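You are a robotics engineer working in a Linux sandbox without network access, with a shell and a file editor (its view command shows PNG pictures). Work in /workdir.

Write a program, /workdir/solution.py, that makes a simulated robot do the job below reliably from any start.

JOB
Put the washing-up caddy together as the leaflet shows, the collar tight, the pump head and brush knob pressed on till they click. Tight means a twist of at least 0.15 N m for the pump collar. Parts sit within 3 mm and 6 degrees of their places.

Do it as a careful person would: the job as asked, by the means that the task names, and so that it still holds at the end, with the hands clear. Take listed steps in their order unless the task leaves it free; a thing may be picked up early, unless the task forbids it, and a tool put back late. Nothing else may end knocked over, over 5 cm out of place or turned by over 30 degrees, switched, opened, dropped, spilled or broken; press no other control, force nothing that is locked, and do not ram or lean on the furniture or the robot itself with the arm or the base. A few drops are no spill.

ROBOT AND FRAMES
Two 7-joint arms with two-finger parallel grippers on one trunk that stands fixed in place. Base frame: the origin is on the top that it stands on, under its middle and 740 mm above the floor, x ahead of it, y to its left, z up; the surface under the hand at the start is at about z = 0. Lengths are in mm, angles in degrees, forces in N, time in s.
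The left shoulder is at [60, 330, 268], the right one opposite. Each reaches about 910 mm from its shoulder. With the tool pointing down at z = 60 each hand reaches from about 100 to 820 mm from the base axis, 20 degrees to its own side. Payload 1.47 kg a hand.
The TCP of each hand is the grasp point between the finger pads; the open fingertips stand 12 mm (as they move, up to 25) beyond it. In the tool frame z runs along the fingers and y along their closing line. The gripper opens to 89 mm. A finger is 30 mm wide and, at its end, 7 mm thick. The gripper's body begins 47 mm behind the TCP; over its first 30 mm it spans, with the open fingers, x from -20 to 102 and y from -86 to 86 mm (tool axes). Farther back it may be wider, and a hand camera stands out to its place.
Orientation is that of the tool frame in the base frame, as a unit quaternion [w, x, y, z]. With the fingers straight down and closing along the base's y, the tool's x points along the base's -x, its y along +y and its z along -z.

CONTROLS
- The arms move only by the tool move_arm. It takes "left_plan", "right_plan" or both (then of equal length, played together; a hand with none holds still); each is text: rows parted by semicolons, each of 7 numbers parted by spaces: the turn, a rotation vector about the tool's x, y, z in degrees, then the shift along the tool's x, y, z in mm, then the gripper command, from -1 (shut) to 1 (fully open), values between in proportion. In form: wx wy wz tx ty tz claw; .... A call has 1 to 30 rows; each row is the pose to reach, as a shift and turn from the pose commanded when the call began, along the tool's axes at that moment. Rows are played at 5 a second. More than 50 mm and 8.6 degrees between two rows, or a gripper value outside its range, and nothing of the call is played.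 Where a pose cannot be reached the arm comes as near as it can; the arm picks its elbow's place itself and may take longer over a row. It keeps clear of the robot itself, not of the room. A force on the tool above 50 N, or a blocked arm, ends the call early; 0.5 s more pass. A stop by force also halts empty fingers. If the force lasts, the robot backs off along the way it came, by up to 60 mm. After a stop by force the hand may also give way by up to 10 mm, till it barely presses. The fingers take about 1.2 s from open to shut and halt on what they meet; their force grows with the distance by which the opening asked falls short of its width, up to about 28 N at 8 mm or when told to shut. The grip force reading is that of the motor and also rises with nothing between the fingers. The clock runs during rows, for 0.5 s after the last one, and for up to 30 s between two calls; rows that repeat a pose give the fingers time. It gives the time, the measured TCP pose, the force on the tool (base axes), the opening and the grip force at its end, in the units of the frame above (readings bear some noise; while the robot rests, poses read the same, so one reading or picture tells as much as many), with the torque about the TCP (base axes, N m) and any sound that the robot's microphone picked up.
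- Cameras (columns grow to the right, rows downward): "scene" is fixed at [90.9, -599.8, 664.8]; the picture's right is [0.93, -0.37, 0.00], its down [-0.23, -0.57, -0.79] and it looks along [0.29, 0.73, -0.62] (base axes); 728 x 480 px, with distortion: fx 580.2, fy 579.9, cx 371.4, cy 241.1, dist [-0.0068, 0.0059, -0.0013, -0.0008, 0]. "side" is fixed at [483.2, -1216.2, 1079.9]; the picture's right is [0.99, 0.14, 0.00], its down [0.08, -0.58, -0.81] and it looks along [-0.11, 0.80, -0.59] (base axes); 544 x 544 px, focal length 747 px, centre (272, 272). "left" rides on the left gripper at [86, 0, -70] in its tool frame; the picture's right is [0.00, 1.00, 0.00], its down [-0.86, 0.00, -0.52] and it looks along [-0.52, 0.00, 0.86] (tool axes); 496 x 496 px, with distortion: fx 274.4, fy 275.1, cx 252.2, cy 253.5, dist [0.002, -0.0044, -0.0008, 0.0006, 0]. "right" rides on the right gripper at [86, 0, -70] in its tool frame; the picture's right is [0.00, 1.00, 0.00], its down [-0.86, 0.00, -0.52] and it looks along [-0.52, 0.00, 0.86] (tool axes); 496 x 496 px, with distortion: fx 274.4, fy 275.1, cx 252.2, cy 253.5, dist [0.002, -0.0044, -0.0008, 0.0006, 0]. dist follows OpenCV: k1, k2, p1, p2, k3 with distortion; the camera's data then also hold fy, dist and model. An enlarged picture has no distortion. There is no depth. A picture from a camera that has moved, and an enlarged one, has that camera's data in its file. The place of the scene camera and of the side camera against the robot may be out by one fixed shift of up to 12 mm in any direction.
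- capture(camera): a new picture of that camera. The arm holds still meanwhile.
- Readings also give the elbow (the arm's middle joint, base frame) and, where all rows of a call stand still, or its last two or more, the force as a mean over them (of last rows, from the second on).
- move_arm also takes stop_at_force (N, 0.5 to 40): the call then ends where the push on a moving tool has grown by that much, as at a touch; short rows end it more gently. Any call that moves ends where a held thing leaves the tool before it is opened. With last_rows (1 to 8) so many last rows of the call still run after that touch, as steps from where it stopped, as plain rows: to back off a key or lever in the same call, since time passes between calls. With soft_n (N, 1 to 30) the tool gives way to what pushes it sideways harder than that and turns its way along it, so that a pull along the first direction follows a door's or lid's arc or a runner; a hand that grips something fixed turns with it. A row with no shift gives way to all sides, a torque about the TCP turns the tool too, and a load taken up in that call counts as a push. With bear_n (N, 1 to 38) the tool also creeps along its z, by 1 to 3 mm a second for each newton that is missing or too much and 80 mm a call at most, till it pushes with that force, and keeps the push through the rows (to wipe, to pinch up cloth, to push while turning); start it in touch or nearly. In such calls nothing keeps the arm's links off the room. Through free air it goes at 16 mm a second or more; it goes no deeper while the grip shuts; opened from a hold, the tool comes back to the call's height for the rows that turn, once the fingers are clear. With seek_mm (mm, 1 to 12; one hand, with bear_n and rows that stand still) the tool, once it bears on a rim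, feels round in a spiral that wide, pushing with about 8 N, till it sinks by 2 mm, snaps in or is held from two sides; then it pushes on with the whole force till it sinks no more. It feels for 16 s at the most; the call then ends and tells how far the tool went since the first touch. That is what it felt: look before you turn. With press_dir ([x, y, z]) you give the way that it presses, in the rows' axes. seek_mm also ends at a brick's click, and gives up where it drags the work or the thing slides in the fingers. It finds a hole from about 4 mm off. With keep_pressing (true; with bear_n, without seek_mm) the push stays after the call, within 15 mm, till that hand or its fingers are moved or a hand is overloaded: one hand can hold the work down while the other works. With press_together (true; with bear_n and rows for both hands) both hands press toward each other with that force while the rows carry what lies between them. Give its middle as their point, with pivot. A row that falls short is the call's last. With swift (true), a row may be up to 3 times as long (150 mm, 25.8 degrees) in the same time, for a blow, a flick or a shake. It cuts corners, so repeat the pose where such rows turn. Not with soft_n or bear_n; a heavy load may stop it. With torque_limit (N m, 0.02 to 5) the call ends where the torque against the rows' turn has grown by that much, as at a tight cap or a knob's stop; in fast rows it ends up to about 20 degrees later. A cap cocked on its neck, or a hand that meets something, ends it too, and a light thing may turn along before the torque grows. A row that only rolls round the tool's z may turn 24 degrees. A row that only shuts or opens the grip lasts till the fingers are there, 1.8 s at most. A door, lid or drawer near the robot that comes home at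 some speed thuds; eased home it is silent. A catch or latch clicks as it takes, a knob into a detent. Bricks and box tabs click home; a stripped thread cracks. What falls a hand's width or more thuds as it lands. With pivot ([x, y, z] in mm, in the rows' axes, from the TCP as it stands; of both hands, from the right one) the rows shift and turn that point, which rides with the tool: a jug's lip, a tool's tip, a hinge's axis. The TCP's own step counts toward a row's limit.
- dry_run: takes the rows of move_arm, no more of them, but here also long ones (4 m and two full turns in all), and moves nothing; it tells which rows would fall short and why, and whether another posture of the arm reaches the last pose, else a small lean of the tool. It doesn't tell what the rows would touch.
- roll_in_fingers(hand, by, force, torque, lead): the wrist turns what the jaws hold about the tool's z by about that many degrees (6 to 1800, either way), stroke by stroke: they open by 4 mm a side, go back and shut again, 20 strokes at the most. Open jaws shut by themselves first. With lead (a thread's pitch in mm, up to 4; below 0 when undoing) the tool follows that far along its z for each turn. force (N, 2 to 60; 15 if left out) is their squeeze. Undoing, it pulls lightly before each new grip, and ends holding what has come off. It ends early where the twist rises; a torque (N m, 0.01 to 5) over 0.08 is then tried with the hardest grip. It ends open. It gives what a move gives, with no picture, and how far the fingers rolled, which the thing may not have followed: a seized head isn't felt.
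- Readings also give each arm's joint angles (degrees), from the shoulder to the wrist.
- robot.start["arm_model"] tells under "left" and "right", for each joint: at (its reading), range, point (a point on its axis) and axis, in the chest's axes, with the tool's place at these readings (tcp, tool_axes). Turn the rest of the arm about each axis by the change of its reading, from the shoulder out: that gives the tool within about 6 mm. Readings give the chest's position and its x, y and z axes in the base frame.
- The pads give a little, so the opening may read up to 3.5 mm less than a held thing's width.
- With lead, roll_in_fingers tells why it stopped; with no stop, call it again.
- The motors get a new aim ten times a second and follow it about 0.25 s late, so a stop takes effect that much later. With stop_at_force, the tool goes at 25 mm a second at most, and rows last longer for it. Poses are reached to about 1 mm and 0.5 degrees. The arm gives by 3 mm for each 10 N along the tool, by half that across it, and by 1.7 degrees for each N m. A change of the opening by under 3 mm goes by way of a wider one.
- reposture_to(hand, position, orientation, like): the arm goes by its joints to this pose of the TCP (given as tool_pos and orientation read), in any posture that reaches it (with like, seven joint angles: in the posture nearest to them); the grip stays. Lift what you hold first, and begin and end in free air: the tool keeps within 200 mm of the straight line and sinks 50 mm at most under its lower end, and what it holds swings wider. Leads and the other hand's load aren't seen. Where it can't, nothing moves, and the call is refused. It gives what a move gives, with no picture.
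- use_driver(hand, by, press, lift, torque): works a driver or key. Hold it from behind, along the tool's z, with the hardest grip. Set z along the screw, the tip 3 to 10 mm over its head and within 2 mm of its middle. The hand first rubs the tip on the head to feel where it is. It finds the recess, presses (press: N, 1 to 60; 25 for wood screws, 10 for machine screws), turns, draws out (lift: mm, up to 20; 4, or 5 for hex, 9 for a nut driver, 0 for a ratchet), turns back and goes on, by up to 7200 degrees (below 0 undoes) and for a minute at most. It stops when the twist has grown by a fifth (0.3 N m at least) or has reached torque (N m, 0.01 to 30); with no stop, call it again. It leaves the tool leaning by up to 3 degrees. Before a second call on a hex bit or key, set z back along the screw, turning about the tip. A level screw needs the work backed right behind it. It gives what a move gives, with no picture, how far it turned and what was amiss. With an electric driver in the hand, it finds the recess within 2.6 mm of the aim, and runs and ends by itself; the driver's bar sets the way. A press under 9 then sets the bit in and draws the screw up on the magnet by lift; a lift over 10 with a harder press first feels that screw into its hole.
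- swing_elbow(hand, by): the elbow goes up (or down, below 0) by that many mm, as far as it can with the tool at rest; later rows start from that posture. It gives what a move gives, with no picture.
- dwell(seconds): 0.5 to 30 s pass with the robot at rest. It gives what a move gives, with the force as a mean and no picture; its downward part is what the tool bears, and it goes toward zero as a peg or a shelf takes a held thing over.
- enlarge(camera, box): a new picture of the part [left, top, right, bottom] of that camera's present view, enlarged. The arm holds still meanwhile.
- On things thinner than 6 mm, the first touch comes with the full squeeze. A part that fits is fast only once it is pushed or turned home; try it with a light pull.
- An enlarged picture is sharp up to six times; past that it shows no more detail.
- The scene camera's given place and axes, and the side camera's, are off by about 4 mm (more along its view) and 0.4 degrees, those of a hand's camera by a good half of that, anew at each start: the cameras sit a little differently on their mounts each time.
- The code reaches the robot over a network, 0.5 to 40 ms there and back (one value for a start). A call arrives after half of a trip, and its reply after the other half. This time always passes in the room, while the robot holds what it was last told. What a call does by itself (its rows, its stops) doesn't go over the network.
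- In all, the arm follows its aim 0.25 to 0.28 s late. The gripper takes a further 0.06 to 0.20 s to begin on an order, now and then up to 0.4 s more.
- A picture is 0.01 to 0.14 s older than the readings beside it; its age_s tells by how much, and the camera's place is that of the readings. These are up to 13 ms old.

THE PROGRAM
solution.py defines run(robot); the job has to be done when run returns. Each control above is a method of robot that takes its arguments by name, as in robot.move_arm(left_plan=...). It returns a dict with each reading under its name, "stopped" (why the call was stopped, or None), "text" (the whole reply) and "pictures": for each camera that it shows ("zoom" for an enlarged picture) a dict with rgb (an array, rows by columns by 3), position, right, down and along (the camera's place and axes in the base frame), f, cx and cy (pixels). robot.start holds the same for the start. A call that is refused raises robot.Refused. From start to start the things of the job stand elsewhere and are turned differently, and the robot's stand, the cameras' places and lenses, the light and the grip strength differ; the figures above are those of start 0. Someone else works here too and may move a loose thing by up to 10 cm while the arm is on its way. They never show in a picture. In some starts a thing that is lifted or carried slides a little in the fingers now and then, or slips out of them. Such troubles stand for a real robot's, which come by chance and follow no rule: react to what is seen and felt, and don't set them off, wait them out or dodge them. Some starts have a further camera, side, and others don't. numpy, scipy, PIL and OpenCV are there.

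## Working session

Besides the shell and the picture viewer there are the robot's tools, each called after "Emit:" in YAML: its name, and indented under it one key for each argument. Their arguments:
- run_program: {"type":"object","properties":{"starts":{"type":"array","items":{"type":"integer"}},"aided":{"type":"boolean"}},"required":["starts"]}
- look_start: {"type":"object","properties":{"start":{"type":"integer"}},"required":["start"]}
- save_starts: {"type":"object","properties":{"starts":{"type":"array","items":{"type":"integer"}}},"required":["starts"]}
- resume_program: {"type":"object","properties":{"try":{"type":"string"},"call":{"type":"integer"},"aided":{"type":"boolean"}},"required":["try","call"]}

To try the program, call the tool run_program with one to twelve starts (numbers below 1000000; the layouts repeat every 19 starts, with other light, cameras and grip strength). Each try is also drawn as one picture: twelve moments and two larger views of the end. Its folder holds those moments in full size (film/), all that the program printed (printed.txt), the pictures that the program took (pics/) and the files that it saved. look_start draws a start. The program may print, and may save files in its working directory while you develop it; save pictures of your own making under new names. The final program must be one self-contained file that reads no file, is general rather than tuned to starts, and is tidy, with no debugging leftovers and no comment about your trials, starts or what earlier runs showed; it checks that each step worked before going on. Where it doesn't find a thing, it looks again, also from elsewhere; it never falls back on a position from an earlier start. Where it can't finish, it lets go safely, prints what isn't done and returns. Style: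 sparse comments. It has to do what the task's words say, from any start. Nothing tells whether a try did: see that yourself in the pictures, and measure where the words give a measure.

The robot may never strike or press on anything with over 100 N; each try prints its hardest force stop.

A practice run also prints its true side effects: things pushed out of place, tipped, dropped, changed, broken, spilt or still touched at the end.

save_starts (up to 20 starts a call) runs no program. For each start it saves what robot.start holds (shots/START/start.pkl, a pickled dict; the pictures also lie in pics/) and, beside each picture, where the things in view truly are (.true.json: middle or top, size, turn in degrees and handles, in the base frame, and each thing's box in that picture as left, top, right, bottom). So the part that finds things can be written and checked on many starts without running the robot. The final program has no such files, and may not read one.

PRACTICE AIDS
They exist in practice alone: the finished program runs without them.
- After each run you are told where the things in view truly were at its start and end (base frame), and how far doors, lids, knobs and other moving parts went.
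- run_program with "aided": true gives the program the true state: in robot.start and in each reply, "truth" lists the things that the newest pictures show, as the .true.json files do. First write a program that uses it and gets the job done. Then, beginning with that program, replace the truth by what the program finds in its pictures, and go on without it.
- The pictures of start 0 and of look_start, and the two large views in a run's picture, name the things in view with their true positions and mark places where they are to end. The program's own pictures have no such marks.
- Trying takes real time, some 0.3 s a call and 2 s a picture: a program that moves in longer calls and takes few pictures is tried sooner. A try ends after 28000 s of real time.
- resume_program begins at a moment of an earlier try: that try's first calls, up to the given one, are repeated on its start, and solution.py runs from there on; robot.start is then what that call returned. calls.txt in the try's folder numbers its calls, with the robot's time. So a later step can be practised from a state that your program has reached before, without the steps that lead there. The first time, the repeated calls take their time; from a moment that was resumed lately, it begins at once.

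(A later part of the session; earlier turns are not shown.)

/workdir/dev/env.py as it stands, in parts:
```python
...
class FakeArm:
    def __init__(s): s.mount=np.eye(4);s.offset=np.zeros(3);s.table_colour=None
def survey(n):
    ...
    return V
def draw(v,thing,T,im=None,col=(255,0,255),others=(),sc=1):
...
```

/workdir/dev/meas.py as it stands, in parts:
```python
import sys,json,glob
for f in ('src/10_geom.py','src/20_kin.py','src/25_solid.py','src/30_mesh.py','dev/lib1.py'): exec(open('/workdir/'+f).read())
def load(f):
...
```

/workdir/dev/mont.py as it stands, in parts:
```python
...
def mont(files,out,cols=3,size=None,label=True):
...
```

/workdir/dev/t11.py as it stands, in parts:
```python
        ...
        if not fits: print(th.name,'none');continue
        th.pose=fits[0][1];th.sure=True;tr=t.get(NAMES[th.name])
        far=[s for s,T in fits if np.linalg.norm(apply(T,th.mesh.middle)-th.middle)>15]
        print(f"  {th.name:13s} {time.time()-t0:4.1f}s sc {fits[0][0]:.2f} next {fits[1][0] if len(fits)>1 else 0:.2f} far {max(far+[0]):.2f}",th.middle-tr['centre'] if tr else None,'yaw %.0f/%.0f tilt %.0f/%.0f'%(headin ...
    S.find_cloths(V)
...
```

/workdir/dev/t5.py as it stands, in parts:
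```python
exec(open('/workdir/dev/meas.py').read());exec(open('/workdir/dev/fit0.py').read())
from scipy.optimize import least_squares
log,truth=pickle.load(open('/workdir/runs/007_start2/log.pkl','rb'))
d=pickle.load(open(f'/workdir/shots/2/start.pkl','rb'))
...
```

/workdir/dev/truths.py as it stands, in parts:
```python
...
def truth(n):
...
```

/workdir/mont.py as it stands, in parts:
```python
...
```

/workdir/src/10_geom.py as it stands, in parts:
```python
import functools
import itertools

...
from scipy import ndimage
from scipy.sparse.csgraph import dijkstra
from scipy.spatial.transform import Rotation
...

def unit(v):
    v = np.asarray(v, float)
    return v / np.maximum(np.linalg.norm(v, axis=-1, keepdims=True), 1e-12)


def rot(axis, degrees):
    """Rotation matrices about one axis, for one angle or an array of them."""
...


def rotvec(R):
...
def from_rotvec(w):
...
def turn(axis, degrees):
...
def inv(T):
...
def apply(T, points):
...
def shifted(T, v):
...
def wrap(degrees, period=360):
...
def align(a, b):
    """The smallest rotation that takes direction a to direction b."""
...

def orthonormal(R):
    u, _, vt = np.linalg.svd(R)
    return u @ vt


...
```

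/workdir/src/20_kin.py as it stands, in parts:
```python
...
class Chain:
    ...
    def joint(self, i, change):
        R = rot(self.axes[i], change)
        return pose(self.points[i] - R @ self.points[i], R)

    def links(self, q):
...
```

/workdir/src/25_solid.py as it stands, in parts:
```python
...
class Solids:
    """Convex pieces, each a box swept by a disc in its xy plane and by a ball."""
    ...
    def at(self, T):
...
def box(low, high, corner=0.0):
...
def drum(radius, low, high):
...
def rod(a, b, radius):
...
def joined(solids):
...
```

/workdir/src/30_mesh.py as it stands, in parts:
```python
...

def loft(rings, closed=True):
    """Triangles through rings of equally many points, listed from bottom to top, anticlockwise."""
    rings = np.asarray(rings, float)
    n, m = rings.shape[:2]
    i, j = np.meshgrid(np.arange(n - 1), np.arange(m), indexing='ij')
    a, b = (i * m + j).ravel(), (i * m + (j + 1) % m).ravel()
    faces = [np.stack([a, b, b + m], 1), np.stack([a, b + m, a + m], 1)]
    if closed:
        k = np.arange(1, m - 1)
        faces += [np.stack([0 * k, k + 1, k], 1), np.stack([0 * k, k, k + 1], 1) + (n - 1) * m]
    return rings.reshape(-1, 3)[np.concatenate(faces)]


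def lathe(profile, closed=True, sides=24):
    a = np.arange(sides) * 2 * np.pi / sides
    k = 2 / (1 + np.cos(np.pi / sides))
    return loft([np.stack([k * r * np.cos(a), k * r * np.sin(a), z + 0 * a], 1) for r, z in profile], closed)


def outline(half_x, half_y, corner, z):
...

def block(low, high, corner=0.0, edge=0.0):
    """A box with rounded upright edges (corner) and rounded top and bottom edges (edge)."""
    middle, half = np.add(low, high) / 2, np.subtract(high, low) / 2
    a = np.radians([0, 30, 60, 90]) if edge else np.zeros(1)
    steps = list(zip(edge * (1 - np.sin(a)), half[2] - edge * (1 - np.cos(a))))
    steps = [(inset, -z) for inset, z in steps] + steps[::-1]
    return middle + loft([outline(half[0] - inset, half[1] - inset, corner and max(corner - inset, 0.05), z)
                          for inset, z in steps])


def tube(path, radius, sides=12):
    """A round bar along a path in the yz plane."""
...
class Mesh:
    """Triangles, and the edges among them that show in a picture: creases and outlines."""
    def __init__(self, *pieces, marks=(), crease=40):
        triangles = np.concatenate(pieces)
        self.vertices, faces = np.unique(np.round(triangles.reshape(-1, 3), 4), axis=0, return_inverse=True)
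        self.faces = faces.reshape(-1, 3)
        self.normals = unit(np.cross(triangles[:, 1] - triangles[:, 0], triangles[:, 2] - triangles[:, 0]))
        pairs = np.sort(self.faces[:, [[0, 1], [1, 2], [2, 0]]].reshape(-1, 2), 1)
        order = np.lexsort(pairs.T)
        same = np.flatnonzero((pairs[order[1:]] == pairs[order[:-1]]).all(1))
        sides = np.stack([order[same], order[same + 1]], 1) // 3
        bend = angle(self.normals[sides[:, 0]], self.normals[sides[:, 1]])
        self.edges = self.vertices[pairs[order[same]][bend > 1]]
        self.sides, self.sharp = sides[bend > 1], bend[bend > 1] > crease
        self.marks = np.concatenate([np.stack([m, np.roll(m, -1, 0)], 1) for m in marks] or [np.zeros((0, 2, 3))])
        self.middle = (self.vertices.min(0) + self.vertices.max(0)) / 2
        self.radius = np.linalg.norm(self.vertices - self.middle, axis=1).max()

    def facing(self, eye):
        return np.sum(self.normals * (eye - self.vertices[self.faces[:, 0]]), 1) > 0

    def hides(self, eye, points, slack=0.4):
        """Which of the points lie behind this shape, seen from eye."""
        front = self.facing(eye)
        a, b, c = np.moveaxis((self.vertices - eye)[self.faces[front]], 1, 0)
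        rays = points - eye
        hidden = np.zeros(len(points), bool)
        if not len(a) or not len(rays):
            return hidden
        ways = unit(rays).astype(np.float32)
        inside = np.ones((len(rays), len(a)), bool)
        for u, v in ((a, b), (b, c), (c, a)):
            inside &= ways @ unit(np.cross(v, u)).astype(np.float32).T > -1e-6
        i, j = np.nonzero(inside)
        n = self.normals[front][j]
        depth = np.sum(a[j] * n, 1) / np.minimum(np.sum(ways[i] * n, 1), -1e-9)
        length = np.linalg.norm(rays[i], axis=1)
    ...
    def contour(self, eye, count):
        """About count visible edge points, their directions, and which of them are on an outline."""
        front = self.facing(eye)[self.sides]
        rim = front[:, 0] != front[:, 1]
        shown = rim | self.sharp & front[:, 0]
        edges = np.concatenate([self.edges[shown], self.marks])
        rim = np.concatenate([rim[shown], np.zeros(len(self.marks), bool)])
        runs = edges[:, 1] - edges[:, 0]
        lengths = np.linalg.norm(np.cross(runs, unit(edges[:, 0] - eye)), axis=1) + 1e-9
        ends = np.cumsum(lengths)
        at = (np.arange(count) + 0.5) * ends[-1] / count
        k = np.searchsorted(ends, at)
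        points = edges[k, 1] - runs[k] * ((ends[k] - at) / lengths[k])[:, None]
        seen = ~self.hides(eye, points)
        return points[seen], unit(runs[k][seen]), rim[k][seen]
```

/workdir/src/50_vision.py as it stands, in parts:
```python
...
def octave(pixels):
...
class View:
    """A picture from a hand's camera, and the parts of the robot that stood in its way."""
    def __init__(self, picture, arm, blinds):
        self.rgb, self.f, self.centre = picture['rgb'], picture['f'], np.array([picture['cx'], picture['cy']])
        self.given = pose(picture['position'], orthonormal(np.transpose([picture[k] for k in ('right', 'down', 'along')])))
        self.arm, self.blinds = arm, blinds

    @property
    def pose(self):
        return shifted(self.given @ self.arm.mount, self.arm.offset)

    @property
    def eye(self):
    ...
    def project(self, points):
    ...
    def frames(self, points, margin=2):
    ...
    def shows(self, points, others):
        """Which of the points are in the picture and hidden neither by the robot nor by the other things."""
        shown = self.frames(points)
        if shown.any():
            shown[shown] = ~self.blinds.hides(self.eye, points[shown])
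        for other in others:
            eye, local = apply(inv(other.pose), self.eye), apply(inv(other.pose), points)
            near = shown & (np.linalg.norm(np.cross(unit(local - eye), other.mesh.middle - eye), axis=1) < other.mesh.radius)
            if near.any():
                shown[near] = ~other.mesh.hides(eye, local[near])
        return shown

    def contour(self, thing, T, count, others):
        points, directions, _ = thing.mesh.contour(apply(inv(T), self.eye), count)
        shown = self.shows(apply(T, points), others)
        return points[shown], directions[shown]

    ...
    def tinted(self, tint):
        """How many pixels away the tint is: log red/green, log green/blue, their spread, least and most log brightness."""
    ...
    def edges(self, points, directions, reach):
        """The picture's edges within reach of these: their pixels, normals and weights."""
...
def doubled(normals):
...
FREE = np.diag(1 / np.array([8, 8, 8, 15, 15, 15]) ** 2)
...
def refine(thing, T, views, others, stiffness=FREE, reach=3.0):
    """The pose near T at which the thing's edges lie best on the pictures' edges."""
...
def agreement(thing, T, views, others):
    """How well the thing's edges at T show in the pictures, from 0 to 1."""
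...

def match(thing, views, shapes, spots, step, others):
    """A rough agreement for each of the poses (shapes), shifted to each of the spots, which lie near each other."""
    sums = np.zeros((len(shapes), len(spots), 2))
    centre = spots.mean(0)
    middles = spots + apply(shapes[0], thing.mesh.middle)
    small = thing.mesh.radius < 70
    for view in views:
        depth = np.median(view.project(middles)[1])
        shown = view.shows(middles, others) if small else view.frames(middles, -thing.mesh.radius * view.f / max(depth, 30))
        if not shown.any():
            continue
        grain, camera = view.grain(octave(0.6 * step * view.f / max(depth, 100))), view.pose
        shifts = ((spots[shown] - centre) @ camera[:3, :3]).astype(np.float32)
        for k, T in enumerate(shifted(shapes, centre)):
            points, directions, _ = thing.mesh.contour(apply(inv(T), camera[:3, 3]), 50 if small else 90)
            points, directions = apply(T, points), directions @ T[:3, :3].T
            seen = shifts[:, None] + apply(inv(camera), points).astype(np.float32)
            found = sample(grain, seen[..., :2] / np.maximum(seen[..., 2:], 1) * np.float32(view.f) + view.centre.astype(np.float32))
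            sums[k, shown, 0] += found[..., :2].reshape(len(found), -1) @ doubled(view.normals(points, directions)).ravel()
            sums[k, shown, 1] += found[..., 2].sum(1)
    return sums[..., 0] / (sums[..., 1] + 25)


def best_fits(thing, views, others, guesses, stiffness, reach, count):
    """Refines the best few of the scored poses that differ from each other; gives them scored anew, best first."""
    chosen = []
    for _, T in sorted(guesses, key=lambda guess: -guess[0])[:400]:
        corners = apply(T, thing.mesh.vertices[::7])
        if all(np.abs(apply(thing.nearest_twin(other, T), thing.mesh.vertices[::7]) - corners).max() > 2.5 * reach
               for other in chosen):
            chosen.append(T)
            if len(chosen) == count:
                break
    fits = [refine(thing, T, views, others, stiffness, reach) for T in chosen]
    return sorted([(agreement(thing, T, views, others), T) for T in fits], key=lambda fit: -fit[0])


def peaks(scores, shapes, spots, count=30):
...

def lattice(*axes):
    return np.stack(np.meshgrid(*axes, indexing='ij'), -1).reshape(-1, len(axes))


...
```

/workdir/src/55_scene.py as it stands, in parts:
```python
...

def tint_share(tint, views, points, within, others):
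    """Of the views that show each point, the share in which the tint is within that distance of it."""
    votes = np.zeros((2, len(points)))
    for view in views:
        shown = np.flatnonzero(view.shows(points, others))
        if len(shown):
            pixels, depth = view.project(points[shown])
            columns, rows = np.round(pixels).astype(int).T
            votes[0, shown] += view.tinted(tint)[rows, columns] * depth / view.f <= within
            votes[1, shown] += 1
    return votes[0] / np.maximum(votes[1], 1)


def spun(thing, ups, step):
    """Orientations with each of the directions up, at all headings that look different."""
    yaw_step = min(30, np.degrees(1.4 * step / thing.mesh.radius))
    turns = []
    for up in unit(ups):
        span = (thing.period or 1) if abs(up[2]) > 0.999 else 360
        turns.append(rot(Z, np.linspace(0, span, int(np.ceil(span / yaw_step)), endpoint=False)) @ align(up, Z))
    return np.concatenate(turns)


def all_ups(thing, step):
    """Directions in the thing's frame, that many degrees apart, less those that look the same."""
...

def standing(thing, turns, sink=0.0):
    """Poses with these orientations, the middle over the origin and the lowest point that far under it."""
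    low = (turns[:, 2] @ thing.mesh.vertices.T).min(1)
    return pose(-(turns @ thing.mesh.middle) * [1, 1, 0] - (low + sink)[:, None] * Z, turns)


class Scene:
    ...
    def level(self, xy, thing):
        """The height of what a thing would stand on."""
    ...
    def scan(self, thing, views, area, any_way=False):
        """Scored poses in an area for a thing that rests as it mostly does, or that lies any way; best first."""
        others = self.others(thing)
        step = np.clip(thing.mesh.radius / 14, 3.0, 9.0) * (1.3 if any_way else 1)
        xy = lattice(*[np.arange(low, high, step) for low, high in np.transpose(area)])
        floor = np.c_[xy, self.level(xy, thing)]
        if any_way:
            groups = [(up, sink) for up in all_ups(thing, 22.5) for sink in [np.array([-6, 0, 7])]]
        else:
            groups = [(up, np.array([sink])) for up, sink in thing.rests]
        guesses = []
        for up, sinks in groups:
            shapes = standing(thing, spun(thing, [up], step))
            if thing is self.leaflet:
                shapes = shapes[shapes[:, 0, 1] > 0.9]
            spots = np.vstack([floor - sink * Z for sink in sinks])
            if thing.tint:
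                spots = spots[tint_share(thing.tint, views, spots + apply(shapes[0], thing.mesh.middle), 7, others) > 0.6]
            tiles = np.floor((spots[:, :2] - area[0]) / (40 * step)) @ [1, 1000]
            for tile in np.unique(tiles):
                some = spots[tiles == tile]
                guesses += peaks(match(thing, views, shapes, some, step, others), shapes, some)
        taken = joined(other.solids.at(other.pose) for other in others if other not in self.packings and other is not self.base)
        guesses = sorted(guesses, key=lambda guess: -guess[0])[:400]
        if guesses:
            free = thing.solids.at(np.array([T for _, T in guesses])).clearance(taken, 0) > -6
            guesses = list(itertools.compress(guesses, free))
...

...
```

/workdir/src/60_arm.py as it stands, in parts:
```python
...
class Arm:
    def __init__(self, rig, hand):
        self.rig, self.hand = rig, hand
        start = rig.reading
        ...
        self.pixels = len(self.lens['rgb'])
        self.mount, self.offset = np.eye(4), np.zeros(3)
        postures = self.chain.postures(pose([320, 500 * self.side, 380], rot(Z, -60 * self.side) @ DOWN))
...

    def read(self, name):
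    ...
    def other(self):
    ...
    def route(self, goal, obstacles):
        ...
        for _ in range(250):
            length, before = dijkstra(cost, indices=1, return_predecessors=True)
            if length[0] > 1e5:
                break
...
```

```bash
cd /workdir && python - <<'E'
import re
s=open('src/10_geom.py').read()
s=s.replace('''    return v / np.maximum(np.linalg.norm(v, axis=-1, keepdims=True), 1e-12)
''','''    return v / (length(v)[..., None] + 1e-12)
''')
s=s.replace('''def unit(v):''','''def dot(a, b):
    return np.einsum('...i,...i', a, b)


def cross(a, b):
    a, b = np.asarray(a), np.asarray(b)
    return a[..., [1, 2, 0]] * b[..., [2, 0, 1]] - a[..., [2, 0, 1]] * b[..., [1, 2, 0]]


def length(v):
    return np.sqrt(dot(v, v))


def unit(v):''')
open('src/10_geom.py','w').write(s)
for f in ('10_geom','20_kin','25_solid','30_mesh','50_vision','55_scene','60_arm'):
    s=open(f'src/{f}.py').read()
    s=s.replace('np.cross(','cross(')
    # norms over the last axis
    out='';i=0
    while True:
        j=s.find('np.linalg.norm(',i)
        if j<0: out+=s[i:];break
        k=j+len('np.linalg.norm(');d=1;e=k
        while d: d+={'(':1,')':-1}.get(s[e],0);e+=1
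        arg=re.sub(r', axis=-?\d$','',s[k:e-1]);out+=s[i:j]+'length('+arg+')';i=e
    open(f'src/{f}.py','w').write(out)
s=open('src/30_mesh.py').read()
a=s.index("    def facing");b=s.index("    def contour")
s=s[:a]+'''    def facing(self, eye):
        return self.normals @ eye > self.planes

    def hides(self, eye, points, slack=0.4):
        """Which of the points lie behind this shape, seen from eye."""
        front = self.facing(eye)
        corners = (self.vertices - eye)[self.faces[front]]
        walls = unit(cross(corners[:, [1, 2, 0]], corners)).astype(np.float32)
        ways = unit(points - eye)
        inside = ways.astype(np.float32) @ walls.transpose(1, 2, 0) > -1e-6
        i, j = np.nonzero(inside[0] & inside[1] & inside[2])
        normals = self.normals[front][j]
        under = self.planes[front][j] - dot(points[i], normals)
        hidden = np.zeros(len(points), bool)
        hidden[i[under > slack * np.maximum(-dot(ways[i], normals), 0.25)]] = True
        return hidden

'''+s[b:]
s=s.replace("        pairs = np.sort(","        self.planes = dot(self.normals, triangles[:, 0])\n        pairs = np.sort(")
open('src/30_mesh.py','w').write(s)
s=open('src/60_arm.py').read()
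s=s.replace("length, before = dijkstra","distance, before = dijkstra").replace("if length[0] > 1e5","if distance[0] > 1e5")
open('src/60_arm.py','w').write(s)
s=open('src/50_vision.py').read()
a=s.index("def match(");b=s.index("def best_fits")
s=s[:a]+'''def match(thing, views, shapes, spots, step, others):
    """A rough agreement for each of the poses (shapes), shifted to each of the spots, which lie near each other."""
    sums = np.zeros((len(shapes), len(spots), 2), np.float32)
    centre = spots.mean(0)
    middles = spots + apply(shapes[0], thing.mesh.middle)
    small = thing.mesh.radius < 70
    for view in views:
        scale = view.f / max(np.median(view.project(middles)[1]), 100)
        shown = view.shows(middles, others) if small else view.frames(middles, -0.3 * thing.mesh.radius * scale)
        if not shown.any():
            continue
        grain, camera = view.grain(octave(0.6 * step * scale)), view.pose
        lens = np.array([[view.f, 0, view.centre[0]], [0, view.f, view.centre[1]], Z]) @ camera[:3, :3].T
        shifts = (lens @ (spots[shown] - centre).T).astype(np.float32)
        for k, T in enumerate(shifted(shapes, centre)):
            points, directions, _ = thing.mesh.contour(apply(inv(T), camera[:3, 3]), 44 if small else 70)
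            points, directions = apply(T, points), directions @ T[:3, :3].T
            u, v, w = shifts[:, :, None] + (lens @ (points - camera[:3, 3]).T).astype(np.float32)[:, None]
            found = cv2.remap(grain, u / np.abs(w), v / np.abs(w), cv2.INTER_NEAREST)
            weights = np.zeros((len(points), 3, 2), np.float32)
            weights[:, :2, 0], weights[:, 2, 1] = doubled(view.normals(points, directions)), 1
            sums[k, shown] += found.reshape(len(found), -1) @ weights.reshape(-1, 2)
    return sums[..., 0] / (sums[..., 1] + 25)


'''+s[b:]
s=s.replace('''        self.arm, self.blinds = arm, blinds

    @property
    def pose(self):
        return shifted(self.given @ self.arm.mount, self.arm.offset)
''','''        self.arm, self.blinds = arm, blinds

    @property
    def pose(self):
        return self.arm.offset @ self.given @ self.arm.mount
''')
open('src/50_vision.py','w').write(s)
E
sed -i 's/s.offset=np.zeros(3)/s.offset=np.eye(4)/' dev/env.py; sed -i 's/np.eye(4), np.zeros(3)/np.eye(4), np.eye(4)/' src/60_arm.py
grep -n "length(" src/*.py | grep -v "def length" | cut -c1-170; python -m cProfile -s tottime dev/t11.py 31 2>&1 | sed -n '1,32p' | cut -c1-150
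```

```text
src/10_geom.py:31:    return v / (length(v)[..., None] + 1e-12)
src/10_geom.py:89:    if length(axis) < 1e-9:
src/10_geom.py:96:    return length(A[:3, 3] - B[:3, 3]), length(rotvec(A[:3, :3].T @ B[:3, :3]))
src/20_kin.py:54:        reach = length(apply(A, [self.wrist])[:, 0] - self.shoulder)
src/20_kin.py:57:        cos = (upper @ upper + fore @ fore - reach ** 2) / (2 * length(upper) * length(fore))
src/25_solid.py:31:        far = length(np.maximum(np.abs(local) - other.half, 0)).reshape(len(mine), -1, len(other.sizes))
src/25_solid.py:32:        k, i, j = np.nonzero(far < length(self.half)[:, None] + limit)
src/25_solid.py:43:        enter = np.maximum(np.minimum(a, b).max(2), 30 / length(points - eye))
src/25_solid.py:84:    return Solids([pose(np.add(a, b) / 2, align(Z, run))], [0, 0, length(run) / 2, 0, radius])
src/30_mesh.py:68:        self.radius = length(self.vertices - self.middle).max()
src/30_mesh.py:95:        lengths = length(cross(runs, unit(edges[:, 0] - eye))) + 1e-9
src/50_vision.py:52:            near = shown & (length(cross(unit(local - eye), other.mesh.middle - eye)) < other.mesh.radius)
src/50_vision.py:86:        near = length(colours[..., :2] - tint[:2]) < tint[2]
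src/50_vision.py:103:        slope = length((profile[:, 2:] - profile[:, :-2]) @ CHANNELS.T) / (profile.mean((1, 2))[:, None] + 25)
src/60_arm.py:76:        return length((q - self.joints) * JOINT_EFFORT)
src/60_arm.py:112:        cost = length((nodes[:, None] - nodes) * JOINT_EFFORT) + 6
src/60_arm.py:178:        count = int(max(length(whole[3:]) / step, length(whole[:3]) / min(step / 2, 8))) + 1
start 31
  base           1.9s sc 0.57 next 0.26 far 0.23 [-1.79  0.66 -0.5 ] yaw -45/-45 tilt 0/0
  leaflet        0.7s sc 0.79 next 0.55 far 0.28 [ 1.9   1.85 -0.5 ] yaw -93/-93 tilt 0/0
  pump packing   2.9s sc 0.58 next 0.53 far 0.33 [-0.9  -2.47 -0.  ] yaw -91/-92 tilt 0/0
  rail packing   1.5s sc 0.74 next 0.49 far 0.49 [-1.33  0.47  0.01] yaw 92/-88 tilt 0/0
  pump           3.5s sc 0.37 next 0.36 far 0.31 [  88.52 -388.01  -65.81] yaw -93/-92 tilt 84/0
  bottle         1.6s sc 0.70 next 0.70 far 0.46 [-0.74 -2.12 -0.3 ] yaw 18/-60 tilt 90/90
  grate          2.1s sc 0.77 next 0.77 far 0.00 [-1.17  0.22  0.26] yaw 90/90 tilt 0/0
  brush head     3.5s sc 0.60 next 0.42 far 0.00 [-1.51  0.83  0.01] yaw 0/-88 tilt 0/0
  knob           1.9s sc 0.53 next 0.36 far 0.23 [-1.48  0.69 -0.49] yaw 1/-76 tilt 0/0
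  rail           1.3s sc 0.74 next 0.48 far 0.48 [-0.5  -0.21 -0.15] yaw 2/2 tilt 0/0
  collar         4.8s sc 0.51 next 0.39 far 0.36 [-1.28  1.93 -0.5 ] yaw 0/-107 tilt 0/0
  pump head      8.4s sc 0.61 next 0.50 far 0.41 [-0.92 -2.76 -0.5 ] yaw 97/97 tilt 180/180
         14814454 function calls (14796968 primitive calls) in 37.759 seconds

   Ordered by: internal time

   ncalls  tottime  percall  cumtime  percall filename:lineno(function)
   170362    2.993    0.000    3.028    0.000 10_geom.py:20(cross)
   135007    2.938    0.000    2.938    0.000 {method 'reduce' of 'numpy.ufunc' objects}
    55185    2.932    0.000    6.901    0.000 30_mesh.py:73(hides)
      303    2.536    0.008   20.480    0.068 50_vision.py:166(match)
    47829    2.069    0.000    9.973    0.000 30_mesh.py:87(contour)
   237481    1.961    0.000    2.323    0.000 10_geom.py:65(apply)
    44748    1.917    0.000    1.917    0.000 {remap}
   545358    1.775    0.000    1.775    0.000 {built-in method numpy._core._multiarray_umath.c_einsum}
       56    1.644    0.029    1.644    0.029 {method 'encode' of 'ImagingEncoder' objects}
   315748    1.451    0.000    3.843    0.000 10_geom.py:29(unit)
   108565    1.412    0.000    1.676    0.000 50_vision.py:32(project)
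     9504    1.286    0.000   12.333    0.001 50_vision.py:45(shows)
    59969    1.100    0.000    1.100    0.000 {method 'nonzero' of 'numpy.ndarray' objects}
   545298    0.796    0.000    3.026    0.000 10_geom.py:16(dot)
```

```bash
cd /workdir && python - <<'E'
s=open('src/55_scene.py').read()
a=s.index("def tint_share");b=s.index("def spun")
s=s[:a]+'''def tint_share(tint, views, points, within, others):
    """Of the views that show each point, the share in which the tint is within that distance of it."""
    near = np.zeros((len(views), len(points)), bool)
    for view, row in zip(views, near):
        framed = view.frames(points)
        pixels, depth = view.project(points[framed])
        columns, rows = np.round(pixels).astype(int).T
        row[framed] = view.tinted(tint)[rows, columns] * depth / view.f <= within
    share = near.any(0).astype(float)
    some = np.flatnonzero(share)
    shown = np.array([view.shows(points[some], others) for view in views])
    share[some] = (shown & near[:, some]).sum(0) / np.maximum(shown.sum(0), 1)
    return share


'''+s[b:]
open('src/55_scene.py','w').write(s)
E
python - <<'E'
exec(open('/workdir/dev/env.py').read())
V=survey(31);t=truth(12);S=Scene()
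th=S.parts[1];c=np.array(t['soap pump']['centre']);T=pose(c-56*Z)
pk=S.packings[0];pk.pose=pose([*t['pump packing']['centre'][:2],0],rot(Z,t['pump packing']['yaw']));pk.sure=True
print(S.level(c[None,:2],th),tint_share(th.tint,V,c[None],7,[pk]))
T=refine(th,T,V,[pk],RESTING);print(T[:3,3],[round(agreement(th,T,[v],[pk]),2) for v in V],agreement(th,T,V,[pk]))
ims=[]
for v in V:
    if v.frames(c[None])[0]:
        u=v.project(c)[0].astype(int)*4;im=np.pad(draw(v,th,T,others=[pk],sc=4),((200,200),(200,200),(0,0)));ims.append(im[u[1]:u[1]+400,u[0]:u[0]+400])
mont(ims,'/workdir/v/a.png',4)
E
```

```text
[48.] [1.]
[350.34 130.3   18.  ] [0.0, 0.0, np.float64(0.51), 0.0, 0.0, np.float64(0.56), 0.0, 0.0, 0.0, np.float64(0.01), 0.0, np.float64(0.2)] 0.4156995024677435
```

View /workdir/v/a.png

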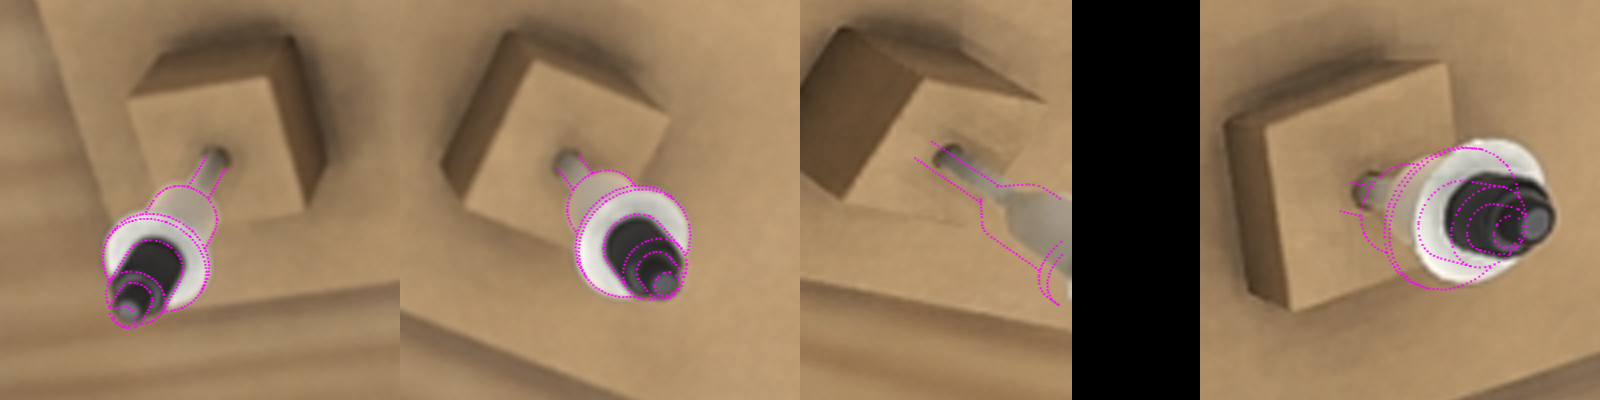

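```bash
cd /workdir && python - <<'E'
s=open('src/10_geom.py').read()
s=s.replace("import functools\n","import collections\nimport functools\n").replace("from scipy.sparse.csgraph","from scipy.optimize import least_squares\nfrom scipy.sparse.csgraph")
s=s.replace('''def orthonormal(R):''','''def about(point, R):
    """Turns about a point."""
    return pose(point - R @ point, R)


def lattice(*axes):
    return np.stack(np.meshgrid(*axes, indexing='ij'), -1).reshape(-1, len(axes))


def steps(half, step):
    return np.arange(-int(half / step), int(half / step) + 1) * step


def orthonormal(R):''')
open('src/10_geom.py','w').write(s)

s=open('src/20_kin.py').read()
s=s.replace('''        R = rot(self.axes[i], change)
        return pose(self.points[i] - R @ self.points[i], R)
''','''        return about(self.points[i], rot(self.axes[i], change))
''')
open('src/20_kin.py','w').write(s)

s=open('src/30_mesh.py').read()
s=s.replace("def loft(rings, closed=True):","def loft(rings, bottom=True, top=True):")
s=s.replace('''    faces = [np.stack([a, b, b + m], 1), np.stack([a, b + m, a + m], 1)]
    if closed:
        k = np.arange(1, m - 1)
        faces += [np.stack([0 * k, k + 1, k], 1), np.stack([0 * k, k, k + 1], 1) + (n - 1) * m]
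''','''    k = np.arange(1, m - 1)
    faces = [np.stack([a, b, b + m], 1), np.stack([a, b + m, a + m], 1)]
    faces += bottom * [np.stack([0 * k, k + 1, k], 1)] + top * [np.stack([0 * k, k, k + 1], 1) + (n - 1) * m]
''')
s=s.replace("for r, z in profile], closed)","for r, z in profile], closed, closed)")
s=s.replace("def block(low, high, corner=0.0, edge=0.0):","def block(low, high, corner=0.0, edge=0.0, top=True):")
s=s.replace("    steps = list(zip(edge","    levels = list(zip(edge").replace("    steps = [(inset, -z) for inset, z in steps] + steps[::-1]","    levels = [(inset, -z) for inset, z in levels] + levels[::-1]").replace("for inset, z in steps])","for inset, z in levels], top=top)")
open('src/30_mesh.py','w').write(s)

s=open('src/50_vision.py').read()
s=s[:s.index("def lattice")]
s=s.replace('''    small = thing.mesh.radius < 70
    for view in views:
        scale = view.f / max(np.median(view.project(middles)[1]), 100)
        shown = view.shows(middles, others) if small else view.frames(middles, -0.3 * thing.mesh.radius * scale)
''','''    close, small = np.ptp(spots, axis=0).max() < 12 * step, thing.mesh.radius < 70
    for view in views:
        scale = view.f / max(np.median(view.project(middles)[1]), 100)
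        if small and not close:
            shown = view.shows(middles, others)
        else:
            shown = view.frames(middles, -(1.0 if close else 0.3) * thing.mesh.radius * scale)
''')
s=s.replace('''            points, directions, _ = thing.mesh.contour(apply(inv(T), camera[:3, 3]), 44 if small else 70)
''','''            if close:
                points, directions = view.contour(thing, T, 60 if small else 120, others)
            else:
                points, directions = thing.mesh.contour(apply(inv(T), camera[:3, 3]), 44 if small else 70)
            if not len(points):
                continue
''')
s=s.replace("points, directions, _ = thing.mesh.contour","points, directions = thing.mesh.contour")
s+='''def track(thing, T, views, others, offsets, step, turns=(np.eye(4),), stiffness=FREE):
    """The score and pose of a thing that is near T, give or take the offsets and turns."""
    shapes = np.array(turns) @ T
    guesses = peaks(match(thing, views, shapes, offsets, step, others), shapes, offsets, 200)
    return best_fits(thing, views, others, [(1, T)] + guesses, stiffness, 1.2 * step, 4)[0]


def calibrate(arms, base, views, others):
    """Corrects the hand cameras' places so that their pictures of the base agree; gives the mean miss that is left."""
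    start, sightings = base.pose, []
    for view in views:
        score, T = track(base, start, [view], others, lattice(*3 * [steps(7, 1.75)]), 1.75)
        if score > 0.35:
            points, directions = view.contour(base, T, 400, others)
            sightings.append((view, points, *view.edges(apply(T, points), directions @ T[:3, :3].T, 0.5)))
    if any(sum(seen[0].arm is arm for seen in sightings) < 2 for arm in arms):
        return np.inf
    spread = np.r_[50, 50, 50, np.tile([2, 2, 4, 0.4, 0.4, 0.4, 0.6, 0.6, 0.6, 0.05, 0.05, 0.05], len(arms))]

    def misses(x):
        base.pose = start @ pose([x[0], x[1], 0], rot(Z, x[2]))
        for arm, (shift, twist, offset, lean) in zip(arms, x[3:].reshape(-1, 4, 3)):
            arm.mount = pose(shift, from_rotvec(twist))
            arm.offset = shifted(about(start[:3, 3], from_rotvec(lean)), offset)
        parts = []
        for view, points, found, normals, weight in sightings:
            pixels, depth = view.project(apply(base.pose, points))
            parts.append(dot(found - pixels, normals) * depth / view.f * weight)
        return np.concatenate(parts)

    def residuals(x, trust):
        return np.r_[misses(x) * trust, x / spread]

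    x, trust = np.zeros(len(spread)), 1.0
    for noise in (1.0, 0.3, 0.2):
        x = least_squares(residuals, x, x_scale=spread, args=(trust,), max_nfev=6).x
        trust = 1 / np.hypot(noise, misses(x)) / 4
    return np.abs(misses(x)).mean()
'''
open('src/50_vision.py','w').write(s)
s=open('src/30_mesh.py').read()
s=s.replace('''"""About count visible edge points, their directions, and which of them are on an outline."""''','''"""Up to count visible edge points, and their directions."""''')
s=s.replace("        rim = np.concatenate([rim[shown], np.zeros(len(self.marks), bool)])\n","").replace("unit(runs[k][seen]), rim[k][seen]","unit(runs[k][seen])")
open('src/30_mesh.py','w').write(s)
E
cat > src/40_things.py <<'E'


# ---------------------------------------------------------------- things

class Thing:
    """A rigid thing, with z up from its foot.

    period: the turn about z after which it looks the same, 0 if it is round.
    tint: its colour against the table's, as in View.tinted; mark: where that shows, if not at its middle.
    rests: the directions that may point up when it lies still, each with how deep it then sits in its support.
    """

    def __init__(self, name, mesh, solids, period=360, tint=None, mark=None, rests=((Z, 0),)):
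        self.name, self.mesh, self.solids, self.period, self.rests = name, mesh, solids, period, rests
        self.tint, self.mark = tint, mesh.middle if mark is None else mark
        self.pose, self.sure = None, False

    @property
    def middle(self):
        return apply(self.pose, self.mesh.middle)

    @property
    def twins(self):
        return turn(Z, np.arange(0, 360, self.period or 15))

    def nearest_twin(self, T, like):
        R = T[:3, :3].T @ like[:3, :3]
        spin = np.degrees(np.arctan2(R[1, 0] - R[0, 1], R[0, 0] + R[1, 1]))
        return T @ turn(Z, spin - wrap(spin, self.period) if self.period else spin)


class Part(Thing):
    """A thing to be fitted.

    seat: where it belongs, in the base's frame. parent: what it goes into or onto. entry: how far it goes in.
    holds: lines on it that the pads may take between them, as (width, one end, other end, closing directions).
    """

    def __init__(self, *shape, seat, parent, entry, holds, clicks=False, **looks):
        super().__init__(*shape, **looks)
        self.seat, self.parent, self.entry, self.holds, self.clicks = seat, parent, entry, holds, clicks
        self.fitted = False


TEAL, AMBER = (-0.38, -0.32, 0.13, -1.2, 1.0), (0.4, 0.42, 0.36, -1.4, 0.6)
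BLACK, BRIGHT = (-0.18, -0.28, 0.13, -3.0, -0.1), (-0.18, -0.27, 0.13, -0.7, 2.0)
CLOTHS = (0.54, -0.22, 0.16, -2.0, 1.0), (-0.01, 0.6, 0.2, -2.0, 1.0)
ROW = -9.3
THREAD = 8.5


def slab(half_x, half_y, low, high, at=(0, 0)):
    return [at[0] - half_x, at[1] - half_y, low], [at[0] + half_x, at[1] + half_y, high]


def make_base():
    pieces, solids = [block(*slab(117.5, 52, 0, 35), 2, 2, top=False)], Solids()
    for x, half_x, half_y, floor, low, high in ((-80, 26.65, 26.65, 11, -117.5, -47), (0, 41.9, 30.9, 28, -47, 47),
                                                (80, 25.75, 25.75, 23, 47, 117.5)):
        rim = outline((high - low) / 2, 52, 0, 35) + (low + high) / 2 * X
        pieces.append(loft([np.clip(rim, [-115.5, -50, 0], [115.5, 50, 35])]
                           + [outline(half_x, half_y, 0, z) + [x, ROW, 0] for z in (35, floor)], bottom=False))
        solids += (box([low, -52, 0], [high, 52, floor]) + box([low, -52, 0], [x - half_x, 52, 35])
                   + box([x + half_x, -52, 0], [high, 52, 35]) + box([low, -52, 0], [high, ROW - half_y, 35])
                   + box([low, ROW + half_y, 0], [high, 52, 35]))
    holes = [rot(Z, np.arange(0, 360, 30)) @ [3.2, 0, 35] + [x, 37.7, 0] for x in (-35, 95)]
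    return Thing('base', Mesh(*pieces, marks=holes), solids, tint=TEAL)


def make_fixtures():
    easel = np.array([[0, -96, 0], [0, 96, 0], [0, 60, 265]])
    face = box([-210, 0, 0], [210, 30, length(easel[2] - easel[0])]).at(pose(easel[0], align(Z, easel[2] - easel[0])))
    leaflet = Thing('leaflet', Mesh(loft([easel - 210 * X, easel + 210 * X])),
                    face + box([-210, -60, 0], [210, 96, 60]) + box([-210, -10, 0], [210, 96, 145])
                    + box([-210, 60, 0], [210, 96, 265]))
    card, stand, thick = slab(85, 110, 0, 14), slab(19, 19, 14, 48, (40, 55.5)), slab(85, 110, 0, 24)
    return (make_base(), leaflet, Thing('pump packing', Mesh(block(*card), block(*stand)), box(*card) + box(*stand)),
            Thing('rail packing', Mesh(block(*thick)), box(*thick), period=180))


def make_parts(base):
    """The parts in the leaflet's order."""
    body = slab(25.7, 25.7, 0, 82)
    neck = lathe([(11.8, 82), (11.8, 96), (9.1, 96), (8.3, 94.5), (8.3, 82.5)])
    bottle = Part('bottle', Mesh(block(*body, 2.8, 2.8), neck), box(*body, 2.8) + drum(12, 82, 96),
                  period=90, tint=AMBER, rests=[(Z, 0), (X, 0)], seat=pose([-80, ROW, 11]), parent=base, entry=24,
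                  holds=[(51.4, 52 * Z, 79 * Z, [Y]), (51.4, 25 * Z, 52 * Z, [Y])])

    profile = [(2.6, 0), (2.6, 54.7), (7.4, 62.4), (7.4, 86), (11, 86), (11, 88.6), (6.05, 88.6), (6.05, 104),
               (3.45, 104), (3.45, 111), (2.3, 112.5)]
    pump = Part('pump', Mesh(lathe(profile)), drum(2.6, 0, 55) + drum(7.4, 55, 86) + drum(11, 86, 88.6)
                + drum(6.05, 88.6, 104) + drum(3.45, 104, 112.5),
                period=0, tint=BLACK, mark=100 * Z, rests=[(Z, 30), ((1, 0, 0.1), 0)], seat=pose([-80, ROW, 21]),
                parent=bottle, entry=86, holds=[(12.1, 90 * Z, 104 * Z, [Y]), (14.8, 63 * Z, 84 * Z, [Y])])

    profile = [(6.76, 15), (12.5, 15), (12.5, 1), (13.5, 0), (16.1, 0), (16.1, 17), (6.76, 17), (6.76, 15)]
    collar = Part('collar', Mesh(lathe(profile, closed=False)), drum(16.1, 0, 17),
                  period=0, tint=BLACK, rests=[(Z, 0), (-Z, 0), (X, 0)], seat=pose([-80, ROW, 103]), parent=pump,
                  entry=31, holds=[(32.2, 0 * Z, 17 * Z, [Y])])

    profile = [(3.7, 8), (3.7, 1), (4.9, 0), (8.45, 0), (8.45, 8.8), (11, 11.9), (11, 20.8), (8.9, 23)]
    spout, around = ([9, -3.1, 14.9], [29.7, 3.1, 19.8]), rot(Z, np.arange(0, 360, 30)) @ Y
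    head = Part('pump head', Mesh(lathe(profile), block(*spout)), drum(8.45, 0, 10) + drum(11, 10, 23) + box(*spout),
                tint=BLACK, mark=12 * Z, rests=[(Z, 0), (-Z, 0), ((-0.26, 1, 0), 0), ((-0.26, -1, 0), 0)],
                seat=pose([-80, ROW, 124.5]), parent=pump, entry=9, clicks=True,
                holds=[(22, 11.9 * Z, 20.8 * Z, around), (16.9, 0 * Z, 8.8 * Z, around)])

    fins = [([-32.5, -23.8, x - 1.3], [-1, 23.8, x + 1.3], 5.5) for x in (-34, 0, 34)]
    runners = [slab(41, 2.7, 0, 4.8, (0, y)) for y in (-27.3, 27.3)]
    grate = Part('grate', Mesh(*[block(*fin) @ rot(Y, 90).T for fin in fins], *[block(*runner) for runner in runners]),
                 joined([box(*fin).at(turn(Y, 90)) for fin in fins] + [box(*runner) for runner in runners]),
                 period=180, tint=BRIGHT, rests=[(Z, 0), (-Z, 0), ((0, 1, 0.26), 0), ((1, 0, 0.25), 0)],
                 seat=pose([0, ROW, 28]), parent=base, entry=7,
                 holds=[(2.6, 12 * Z, 32 * Z, [X]), (70.6, 12 * Z, 32 * Z, [X])])

    profile = [(25, 0), (22.6, 18), (23.5, 18), (23.5, 28.7), (22.3, 31), (5.95, 31), (5.95, 38.4), (4.9, 40)]
    brush = Part('brush head', Mesh(lathe(profile)),
                 drum(25, 0, 6) + drum(24.2, 6, 11) + drum(23.5, 11, 31) + drum(6, 31, 40),
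                 period=0, rests=[(Z, 0), ((1, 0, 0.05), 0), ((0.5, 0, -1), 0), (-Z, 0)], seat=pose([80, ROW, 23]),
                 parent=base, entry=12, holds=[(47, 18 * Z, 29 * Z, [Y])])

    profile = [(13, 0), (13, 8), (11, 12), (18, 17.1), (18, 28.1), (13.9, 34.2), (6, 37)]
    knob = Part('knob', Mesh(lathe(profile), crease=60), drum(13, 0, 11) + drum(18, 11, 32) + drum(14, 32, 37),
                period=0, rests=[(Z, 0), ((1, 0, 0.3), 0), (-Z, 0)], seat=pose([80, ROW, 54]), parent=brush, entry=9,
                clicks=True, holds=[(36, 17 * Z, 28 * Z, [Y])])

    half = np.array([65 * Y] + [[0, 51.4, 109.1] + rot(X, a) @ Y * 13.6 for a in range(0, 91, 18)])
    bar = np.array([[0, -12, 122.7], [0, 12, 122.7]])
    rail = Part('rail', Mesh(tube(np.vstack([half, half[::-1] * [1, -1, 1]]), 3)),
                rod(*bar * [1, 5, 1], 3) + rod([0, 65, 3], [0, 65, 120], 3) + rod([0, -65, 3], [0, -65, 120], 3),
                period=180, rests=[(Z, 20), (X, 0)], seat=pose([30, 37.7, 15], rot(Z, 90)), parent=base, entry=20,
                holds=[(6, *bar, rot(Y, np.arange(-90, 91, 30)) @ X), (6, [0, 65, 60], [0, 65, 84], [Y, -Y])])
    return [bottle, pump, collar, head, grate, brush, knob, rail]
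E
python - <<'E'
s=open('/workdir/src/55_scene.py').read()
a=s.index("            shapes = standing(thing, spun");b=s.index("        taken = ")
s=s[:a]+'''            shapes = standing(thing, spun(thing, [up], step))
            if thing is self.leaflet:
                shapes = shapes[shapes[:, 0, 1] > 0.9]
            spots = np.vstack([floor - sink * Z for sink in sinks])
            if thing.tint:
                spots = spots[tint_share(thing.tint, views, spots + apply(shapes[0], thing.mark)[2] * Z, 7, others) > 0.6]
            tiles = np.floor((spots[:, :2] - area[0]) / (40 * step)) @ [1, 1000]
            for tile in np.unique(tiles):
                some = spots[tiles == tile]
                guesses += peaks(match(thing, views, shapes, some, step, others), shapes, some)
'''+s[b:]
s=s.replace('''"""Poses with these orientations, the middle over the origin and the lowest point that far under it."""''','''"""Poses with these orientations, the mark over the origin and the lowest point level with it."""''')
s=s.replace("def standing(thing, turns, sink=0.0):","def standing(thing, turns):").replace("-(turns @ thing.mesh.middle) * [1, 1, 0] - (low + sink)[:, None] * Z","-(turns @ thing.mark) * [1, 1, 0] - low[:, None] * Z")
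s=s.replace("groups = [(up, sink) for up in all_ups(thing, 22.5) for sink in [np.array([-6, 0, 7])]]","groups = [(up, (-6, 0, 7)) for up in all_ups(thing, 22.5)]").replace("(up, np.array([sink]))","(up, (sink,))")
open('/workdir/src/55_scene.py','w').write(s)
s=open('/workdir/dev/t11.py').read()
s=s.replace("th.pose=fits[0][1];th.sure=True;","th.pose=fits[0][1];th.sure=True\n        if th is S.base: A=[V[0].arm,V[6].arm];print('cal',calibrate(A,th,V,[]),[np.r_[a.mount[:3,3],rotvec(a.mount[:3,:3]),a.offset[:3,3]] for a in A])\n        ")
s=s.replace('''print(f"  {th.name:13s}''','''if not tr or fits[0][0]<.6 or max(far+[0])>fits[0][0]-.2 or length(th.middle-tr['centre'])>2.5: print(f"  {th.name:13s}''')
open('/workdir/dev/t11.py','w').write(s)
E
(time python dev/t11.py 31 19 21 24 25) > v/o1.txt 2>&1 & python dev/t11.py 26 29 30 35 37 > v/o2.txt 2>&1; wait; cat v/o1.txt v/o2.txt
```

```text
start 31
cal 0.3485493170897575 [array([-0.23,  0.22, -3.12,  0.  ,  0.24,  0.06,  0.14,  0.  ,  0.06]), array([-1.18, -1.96,  1.16, -0.15, -0.1 , -0.24, -0.14, -0.  , -0.13])]
  base           2.1s sc 0.58 next 0.26 far 0.22 [-2.16 -1.47 -0.5 ] yaw -45/-45 tilt 0/0
  pump           2.7s sc 0.60 next 0.29 far 0.29 [-1.92 -0.95  0.25] yaw 2/-92 tilt 0/0
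  knob           1.6s sc 0.50 next 0.36 far 0.21 [-1.34 -1.48 -0.5 ] yaw 0/-76 tilt 0/0
start 19
cal 0.25666905758395475 [array([ 0.23, -0.86, -1.26,  0.14,  0.03, -0.2 , -0.05, -0.08, -0.  ]), array([ 0.74, -0.9 , -3.65,  0.21,  0.14, -0.03,  0.05,  0.08,  0.02])]
  base           2.2s sc 0.63 next 0.44 far 0.44 [-1.11 -1.23 -0.5 ] yaw 131/131 tilt 0/0
  leaflet        0.7s sc 0.71 next 0.50 far 0.50 [ 1.42 -2.07 -0.5 ] yaw -90/-90 tilt 0/0
  rail packing   1.4s sc 0.66 next 0.47 far 0.47 [-0.17 -0.79 -0.  ] yaw 86/-94 tilt 0/0
  brush head     3.5s sc 0.59 next 0.34 far 0.31 [-0.53 -0.84 -0.01] yaw -3/-94 tilt 0/0
  knob           1.8s sc 0.59 next 0.36 far 0.00 [-0.11 -0.98 -0.5 ] yaw -2/160 tilt 0/0
  collar         3.0s sc 0.39 next 0.35 far 0.35 [-112.94 -654.58   24.16] yaw 6/165 tilt 90/38
start 21
cal 0.3184324168393731 [array([-0.45,  0.1 , -1.15, -0.36,  0.06, -0.17,  0.15,  0.08, -0.01]), array([ 0.02, -0.75, -3.5 , -0.25,  0.19, -0.13, -0.15, -0.08, -0.03])]
  knob           1.7s sc 0.55 next 0.38 far 0.21 [-1.53 -0.74 -0.52] yaw 1/-88 tilt 0/0
start 24
cal 0.2634097982733745 [array([ 0.69, -1.05, -2.38,  0.09,  0.07, -0.26, -0.03,  0.14, -0.02]), array([ 0.01, -0.18, -1.27,  0.2 , -0.22, -0.1 ,  0.03, -0.14,  0.02])]
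  pump           2.6s sc 0.58 next 0.19 far 0.19 [-0.34 -0.09  0.23] yaw 2/-90 tilt 0/1
  brush head     2.9s sc 0.55 next 0.43 far 0.43 [-1.06 -0.87 -0.01] yaw 2/-91 tilt 0/0
  knob           1.5s sc 0.49 next 0.34 far 0.32 [-1.25 -1.17 -0.51] yaw 3/-91 tilt 0/0
start 25
cal 0.3252988754560681 [array([ 1.03,  0.92, -4.17,  0.04,  0.13,  0.01, -0.05,  0.16,  0.14]), array([ 0.66,  0.83, -1.02,  0.08, -0.03, -0.46,  0.05, -0.16,  0.08])]
  rail packing   1.4s sc 0.74 next 0.55 far 0.55 [-0.8  -0.64 -0.  ] yaw 93/-88 tilt 0/0
  bottle         1.8s sc 0.37 next 0.37 far 0.31 [-5.58 10.04 -5.  ] yaw 24/-67 tilt 0/17
  knob           1.6s sc 0.55 next 0.35 far 0.00 [-0.79 -0.91 -0.5 ] yaw 1/-77 tilt 0/0

real	2m36.650s
user	2m36.007s
sys	0m0.562s
start 26
cal 0.26123052258650475 [array([-0.34, -1.48, -1.97,  0.22,  0.07, -0.08,  0.04,  0.07, -0.07]), array([-0.06, -0.81, -1.41,  0.15, -0.25, -0.05, -0.04, -0.07, -0.02])]
  leaflet        0.5s sc 0.79 next 0.46 far 0.46 [ 2.19  2.54 -0.5 ] yaw -90/-90 tilt 0/0
  bottle         2.0s sc 0.39 next 0.33 far 0.33 [-2.22  0.61 -5.  ] yaw 51/-41 tilt 0/18
  knob           1.6s sc 0.58 next 0.37 far 0.22 [-1.14  0.03 -0.5 ] yaw -1/39 tilt 0/0
start 29
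cal 0.23750595674913424 [array([ 1.61, -0.53, -3.97, -0.08,  0.25,  0.01, -0.06,  0.11,  0.03]), array([-0.21,  1.33,  1.4 , -0.21, -0.04, -0.22,  0.06, -0.11,  0.04])]
  base           5.2s sc 0.45 next 0.29 far 0.19 [ 0.13 -0.31 -0.5 ] yaw 177/177 tilt 0/0
  leaflet        0.7s sc 0.84 next 0.81 far 0.45 [ 3.03 -0.91 -0.5 ] yaw -91/-91 tilt 0/0
  knob           1.7s sc 0.51 next 0.31 far 0.23 [-0.13 -0.13 -0.5 ] yaw 0/-86 tilt 0/0
start 30
cal 0.23323676386784514 [array([-0.76, -0.47, -2.22,  0.11,  0.09,  0.2 ,  0.06,  0.03,  0.02]), array([ 0.52, -0.55, -2.6 , -0.1 ,  0.33, -0.11, -0.06, -0.03,  0.  ])]
  base           2.5s sc 0.60 next 0.31 far 0.24 [-0.95  0.35 -0.5 ] yaw -18/-17 tilt 0/0
  leaflet        0.5s sc 0.78 next 0.59 far 0.59 [ 2.42  1.84 -0.5 ] yaw -93/-93 tilt 0/0
  grate          2.3s sc 0.73 next 0.53 far 0.34 [-1.09 -2.5   0.24] yaw 94/-86 tilt 0/0
  knob           1.9s sc 0.53 next 0.35 far 0.24 [-0.85 -1.29 -0.52] yaw 0/-86 tilt 0/0
start 35
cal 0.28915548627555027 [array([-0.5 , -2.11, -2.02,  0.24, -0.07,  0.32, -0.09,  0.17, -0.1 ]), array([ 0.42,  0.26,  1.27,  0.07,  0.02,  0.04,  0.09, -0.17, -0.02])]
  base           1.9s sc 0.57 next 0.44 far 0.39 [-3.89  0.65 -0.5 ] yaw 14/14 tilt 0/0
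  leaflet        0.4s sc 0.81 next 0.73 far 0.48 [-0.74 -2.45 -0.5 ] yaw -89/-88 tilt 0/0
  pump packing   2.2s sc 0.70 next 0.62 far 0.41 [-2.2   2.16 -0.  ] yaw -90/-90 tilt 0/0
  rail packing   1.2s sc 0.71 next 0.59 far 0.49 [-3.4   0.09 -0.  ] yaw 84/-96 tilt 0/0
  pump           2.6s sc 0.60 next 0.28 far 0.28 [-1.78  1.51  0.24] yaw -0/-90 tilt 0/0
  bottle         1.3s sc 0.75 next 0.75 far 0.27 [-2.14  2.78 -0.3 ] yaw 24/-11 tilt 90/90
  grate          2.1s sc 0.71 next 0.51 far 0.38 [-4.09  0.18  0.25] yaw 84/-96 tilt 0/0
  brush head     3.0s sc 0.60 next 0.44 far 0.31 [-4.2   0.82 -0.  ] yaw -2/-96 tilt 0/0
  knob           1.5s sc 0.53 next 0.30 far 0.22 [-3.93  0.28 -0.5 ] yaw 1/15 tilt 0/0
  rail           1.1s sc 0.72 next 0.39 far 0.39 [-3.37 -0.51 -0.16] yaw 174/-6 tilt 0/0
  collar         2.1s sc 0.80 next 0.46 far 0.40 [-3.05  1.55 -0.5 ] yaw 0/-74 tilt 0/0
  pump head      4.6s sc 0.68 next 0.53 far 0.00 [-1.99  2.26 -0.5 ] yaw -91/-90 tilt 0/0
start 37
cal 0.2602706333587072 [array([ 0.91, -0.27, -4.95,  0.07, -0.05, -0.02, -0.07,  0.12,  0.07]), array([-0.05,  0.67, -0.17, -0.  ,  0.04, -0.13,  0.07, -0.12,  0.04])]
  knob           1.9s sc 0.54 next 0.40 far 0.22 [-0.53 -0.43 -0.49] yaw -0/-91 tilt 0/0
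```

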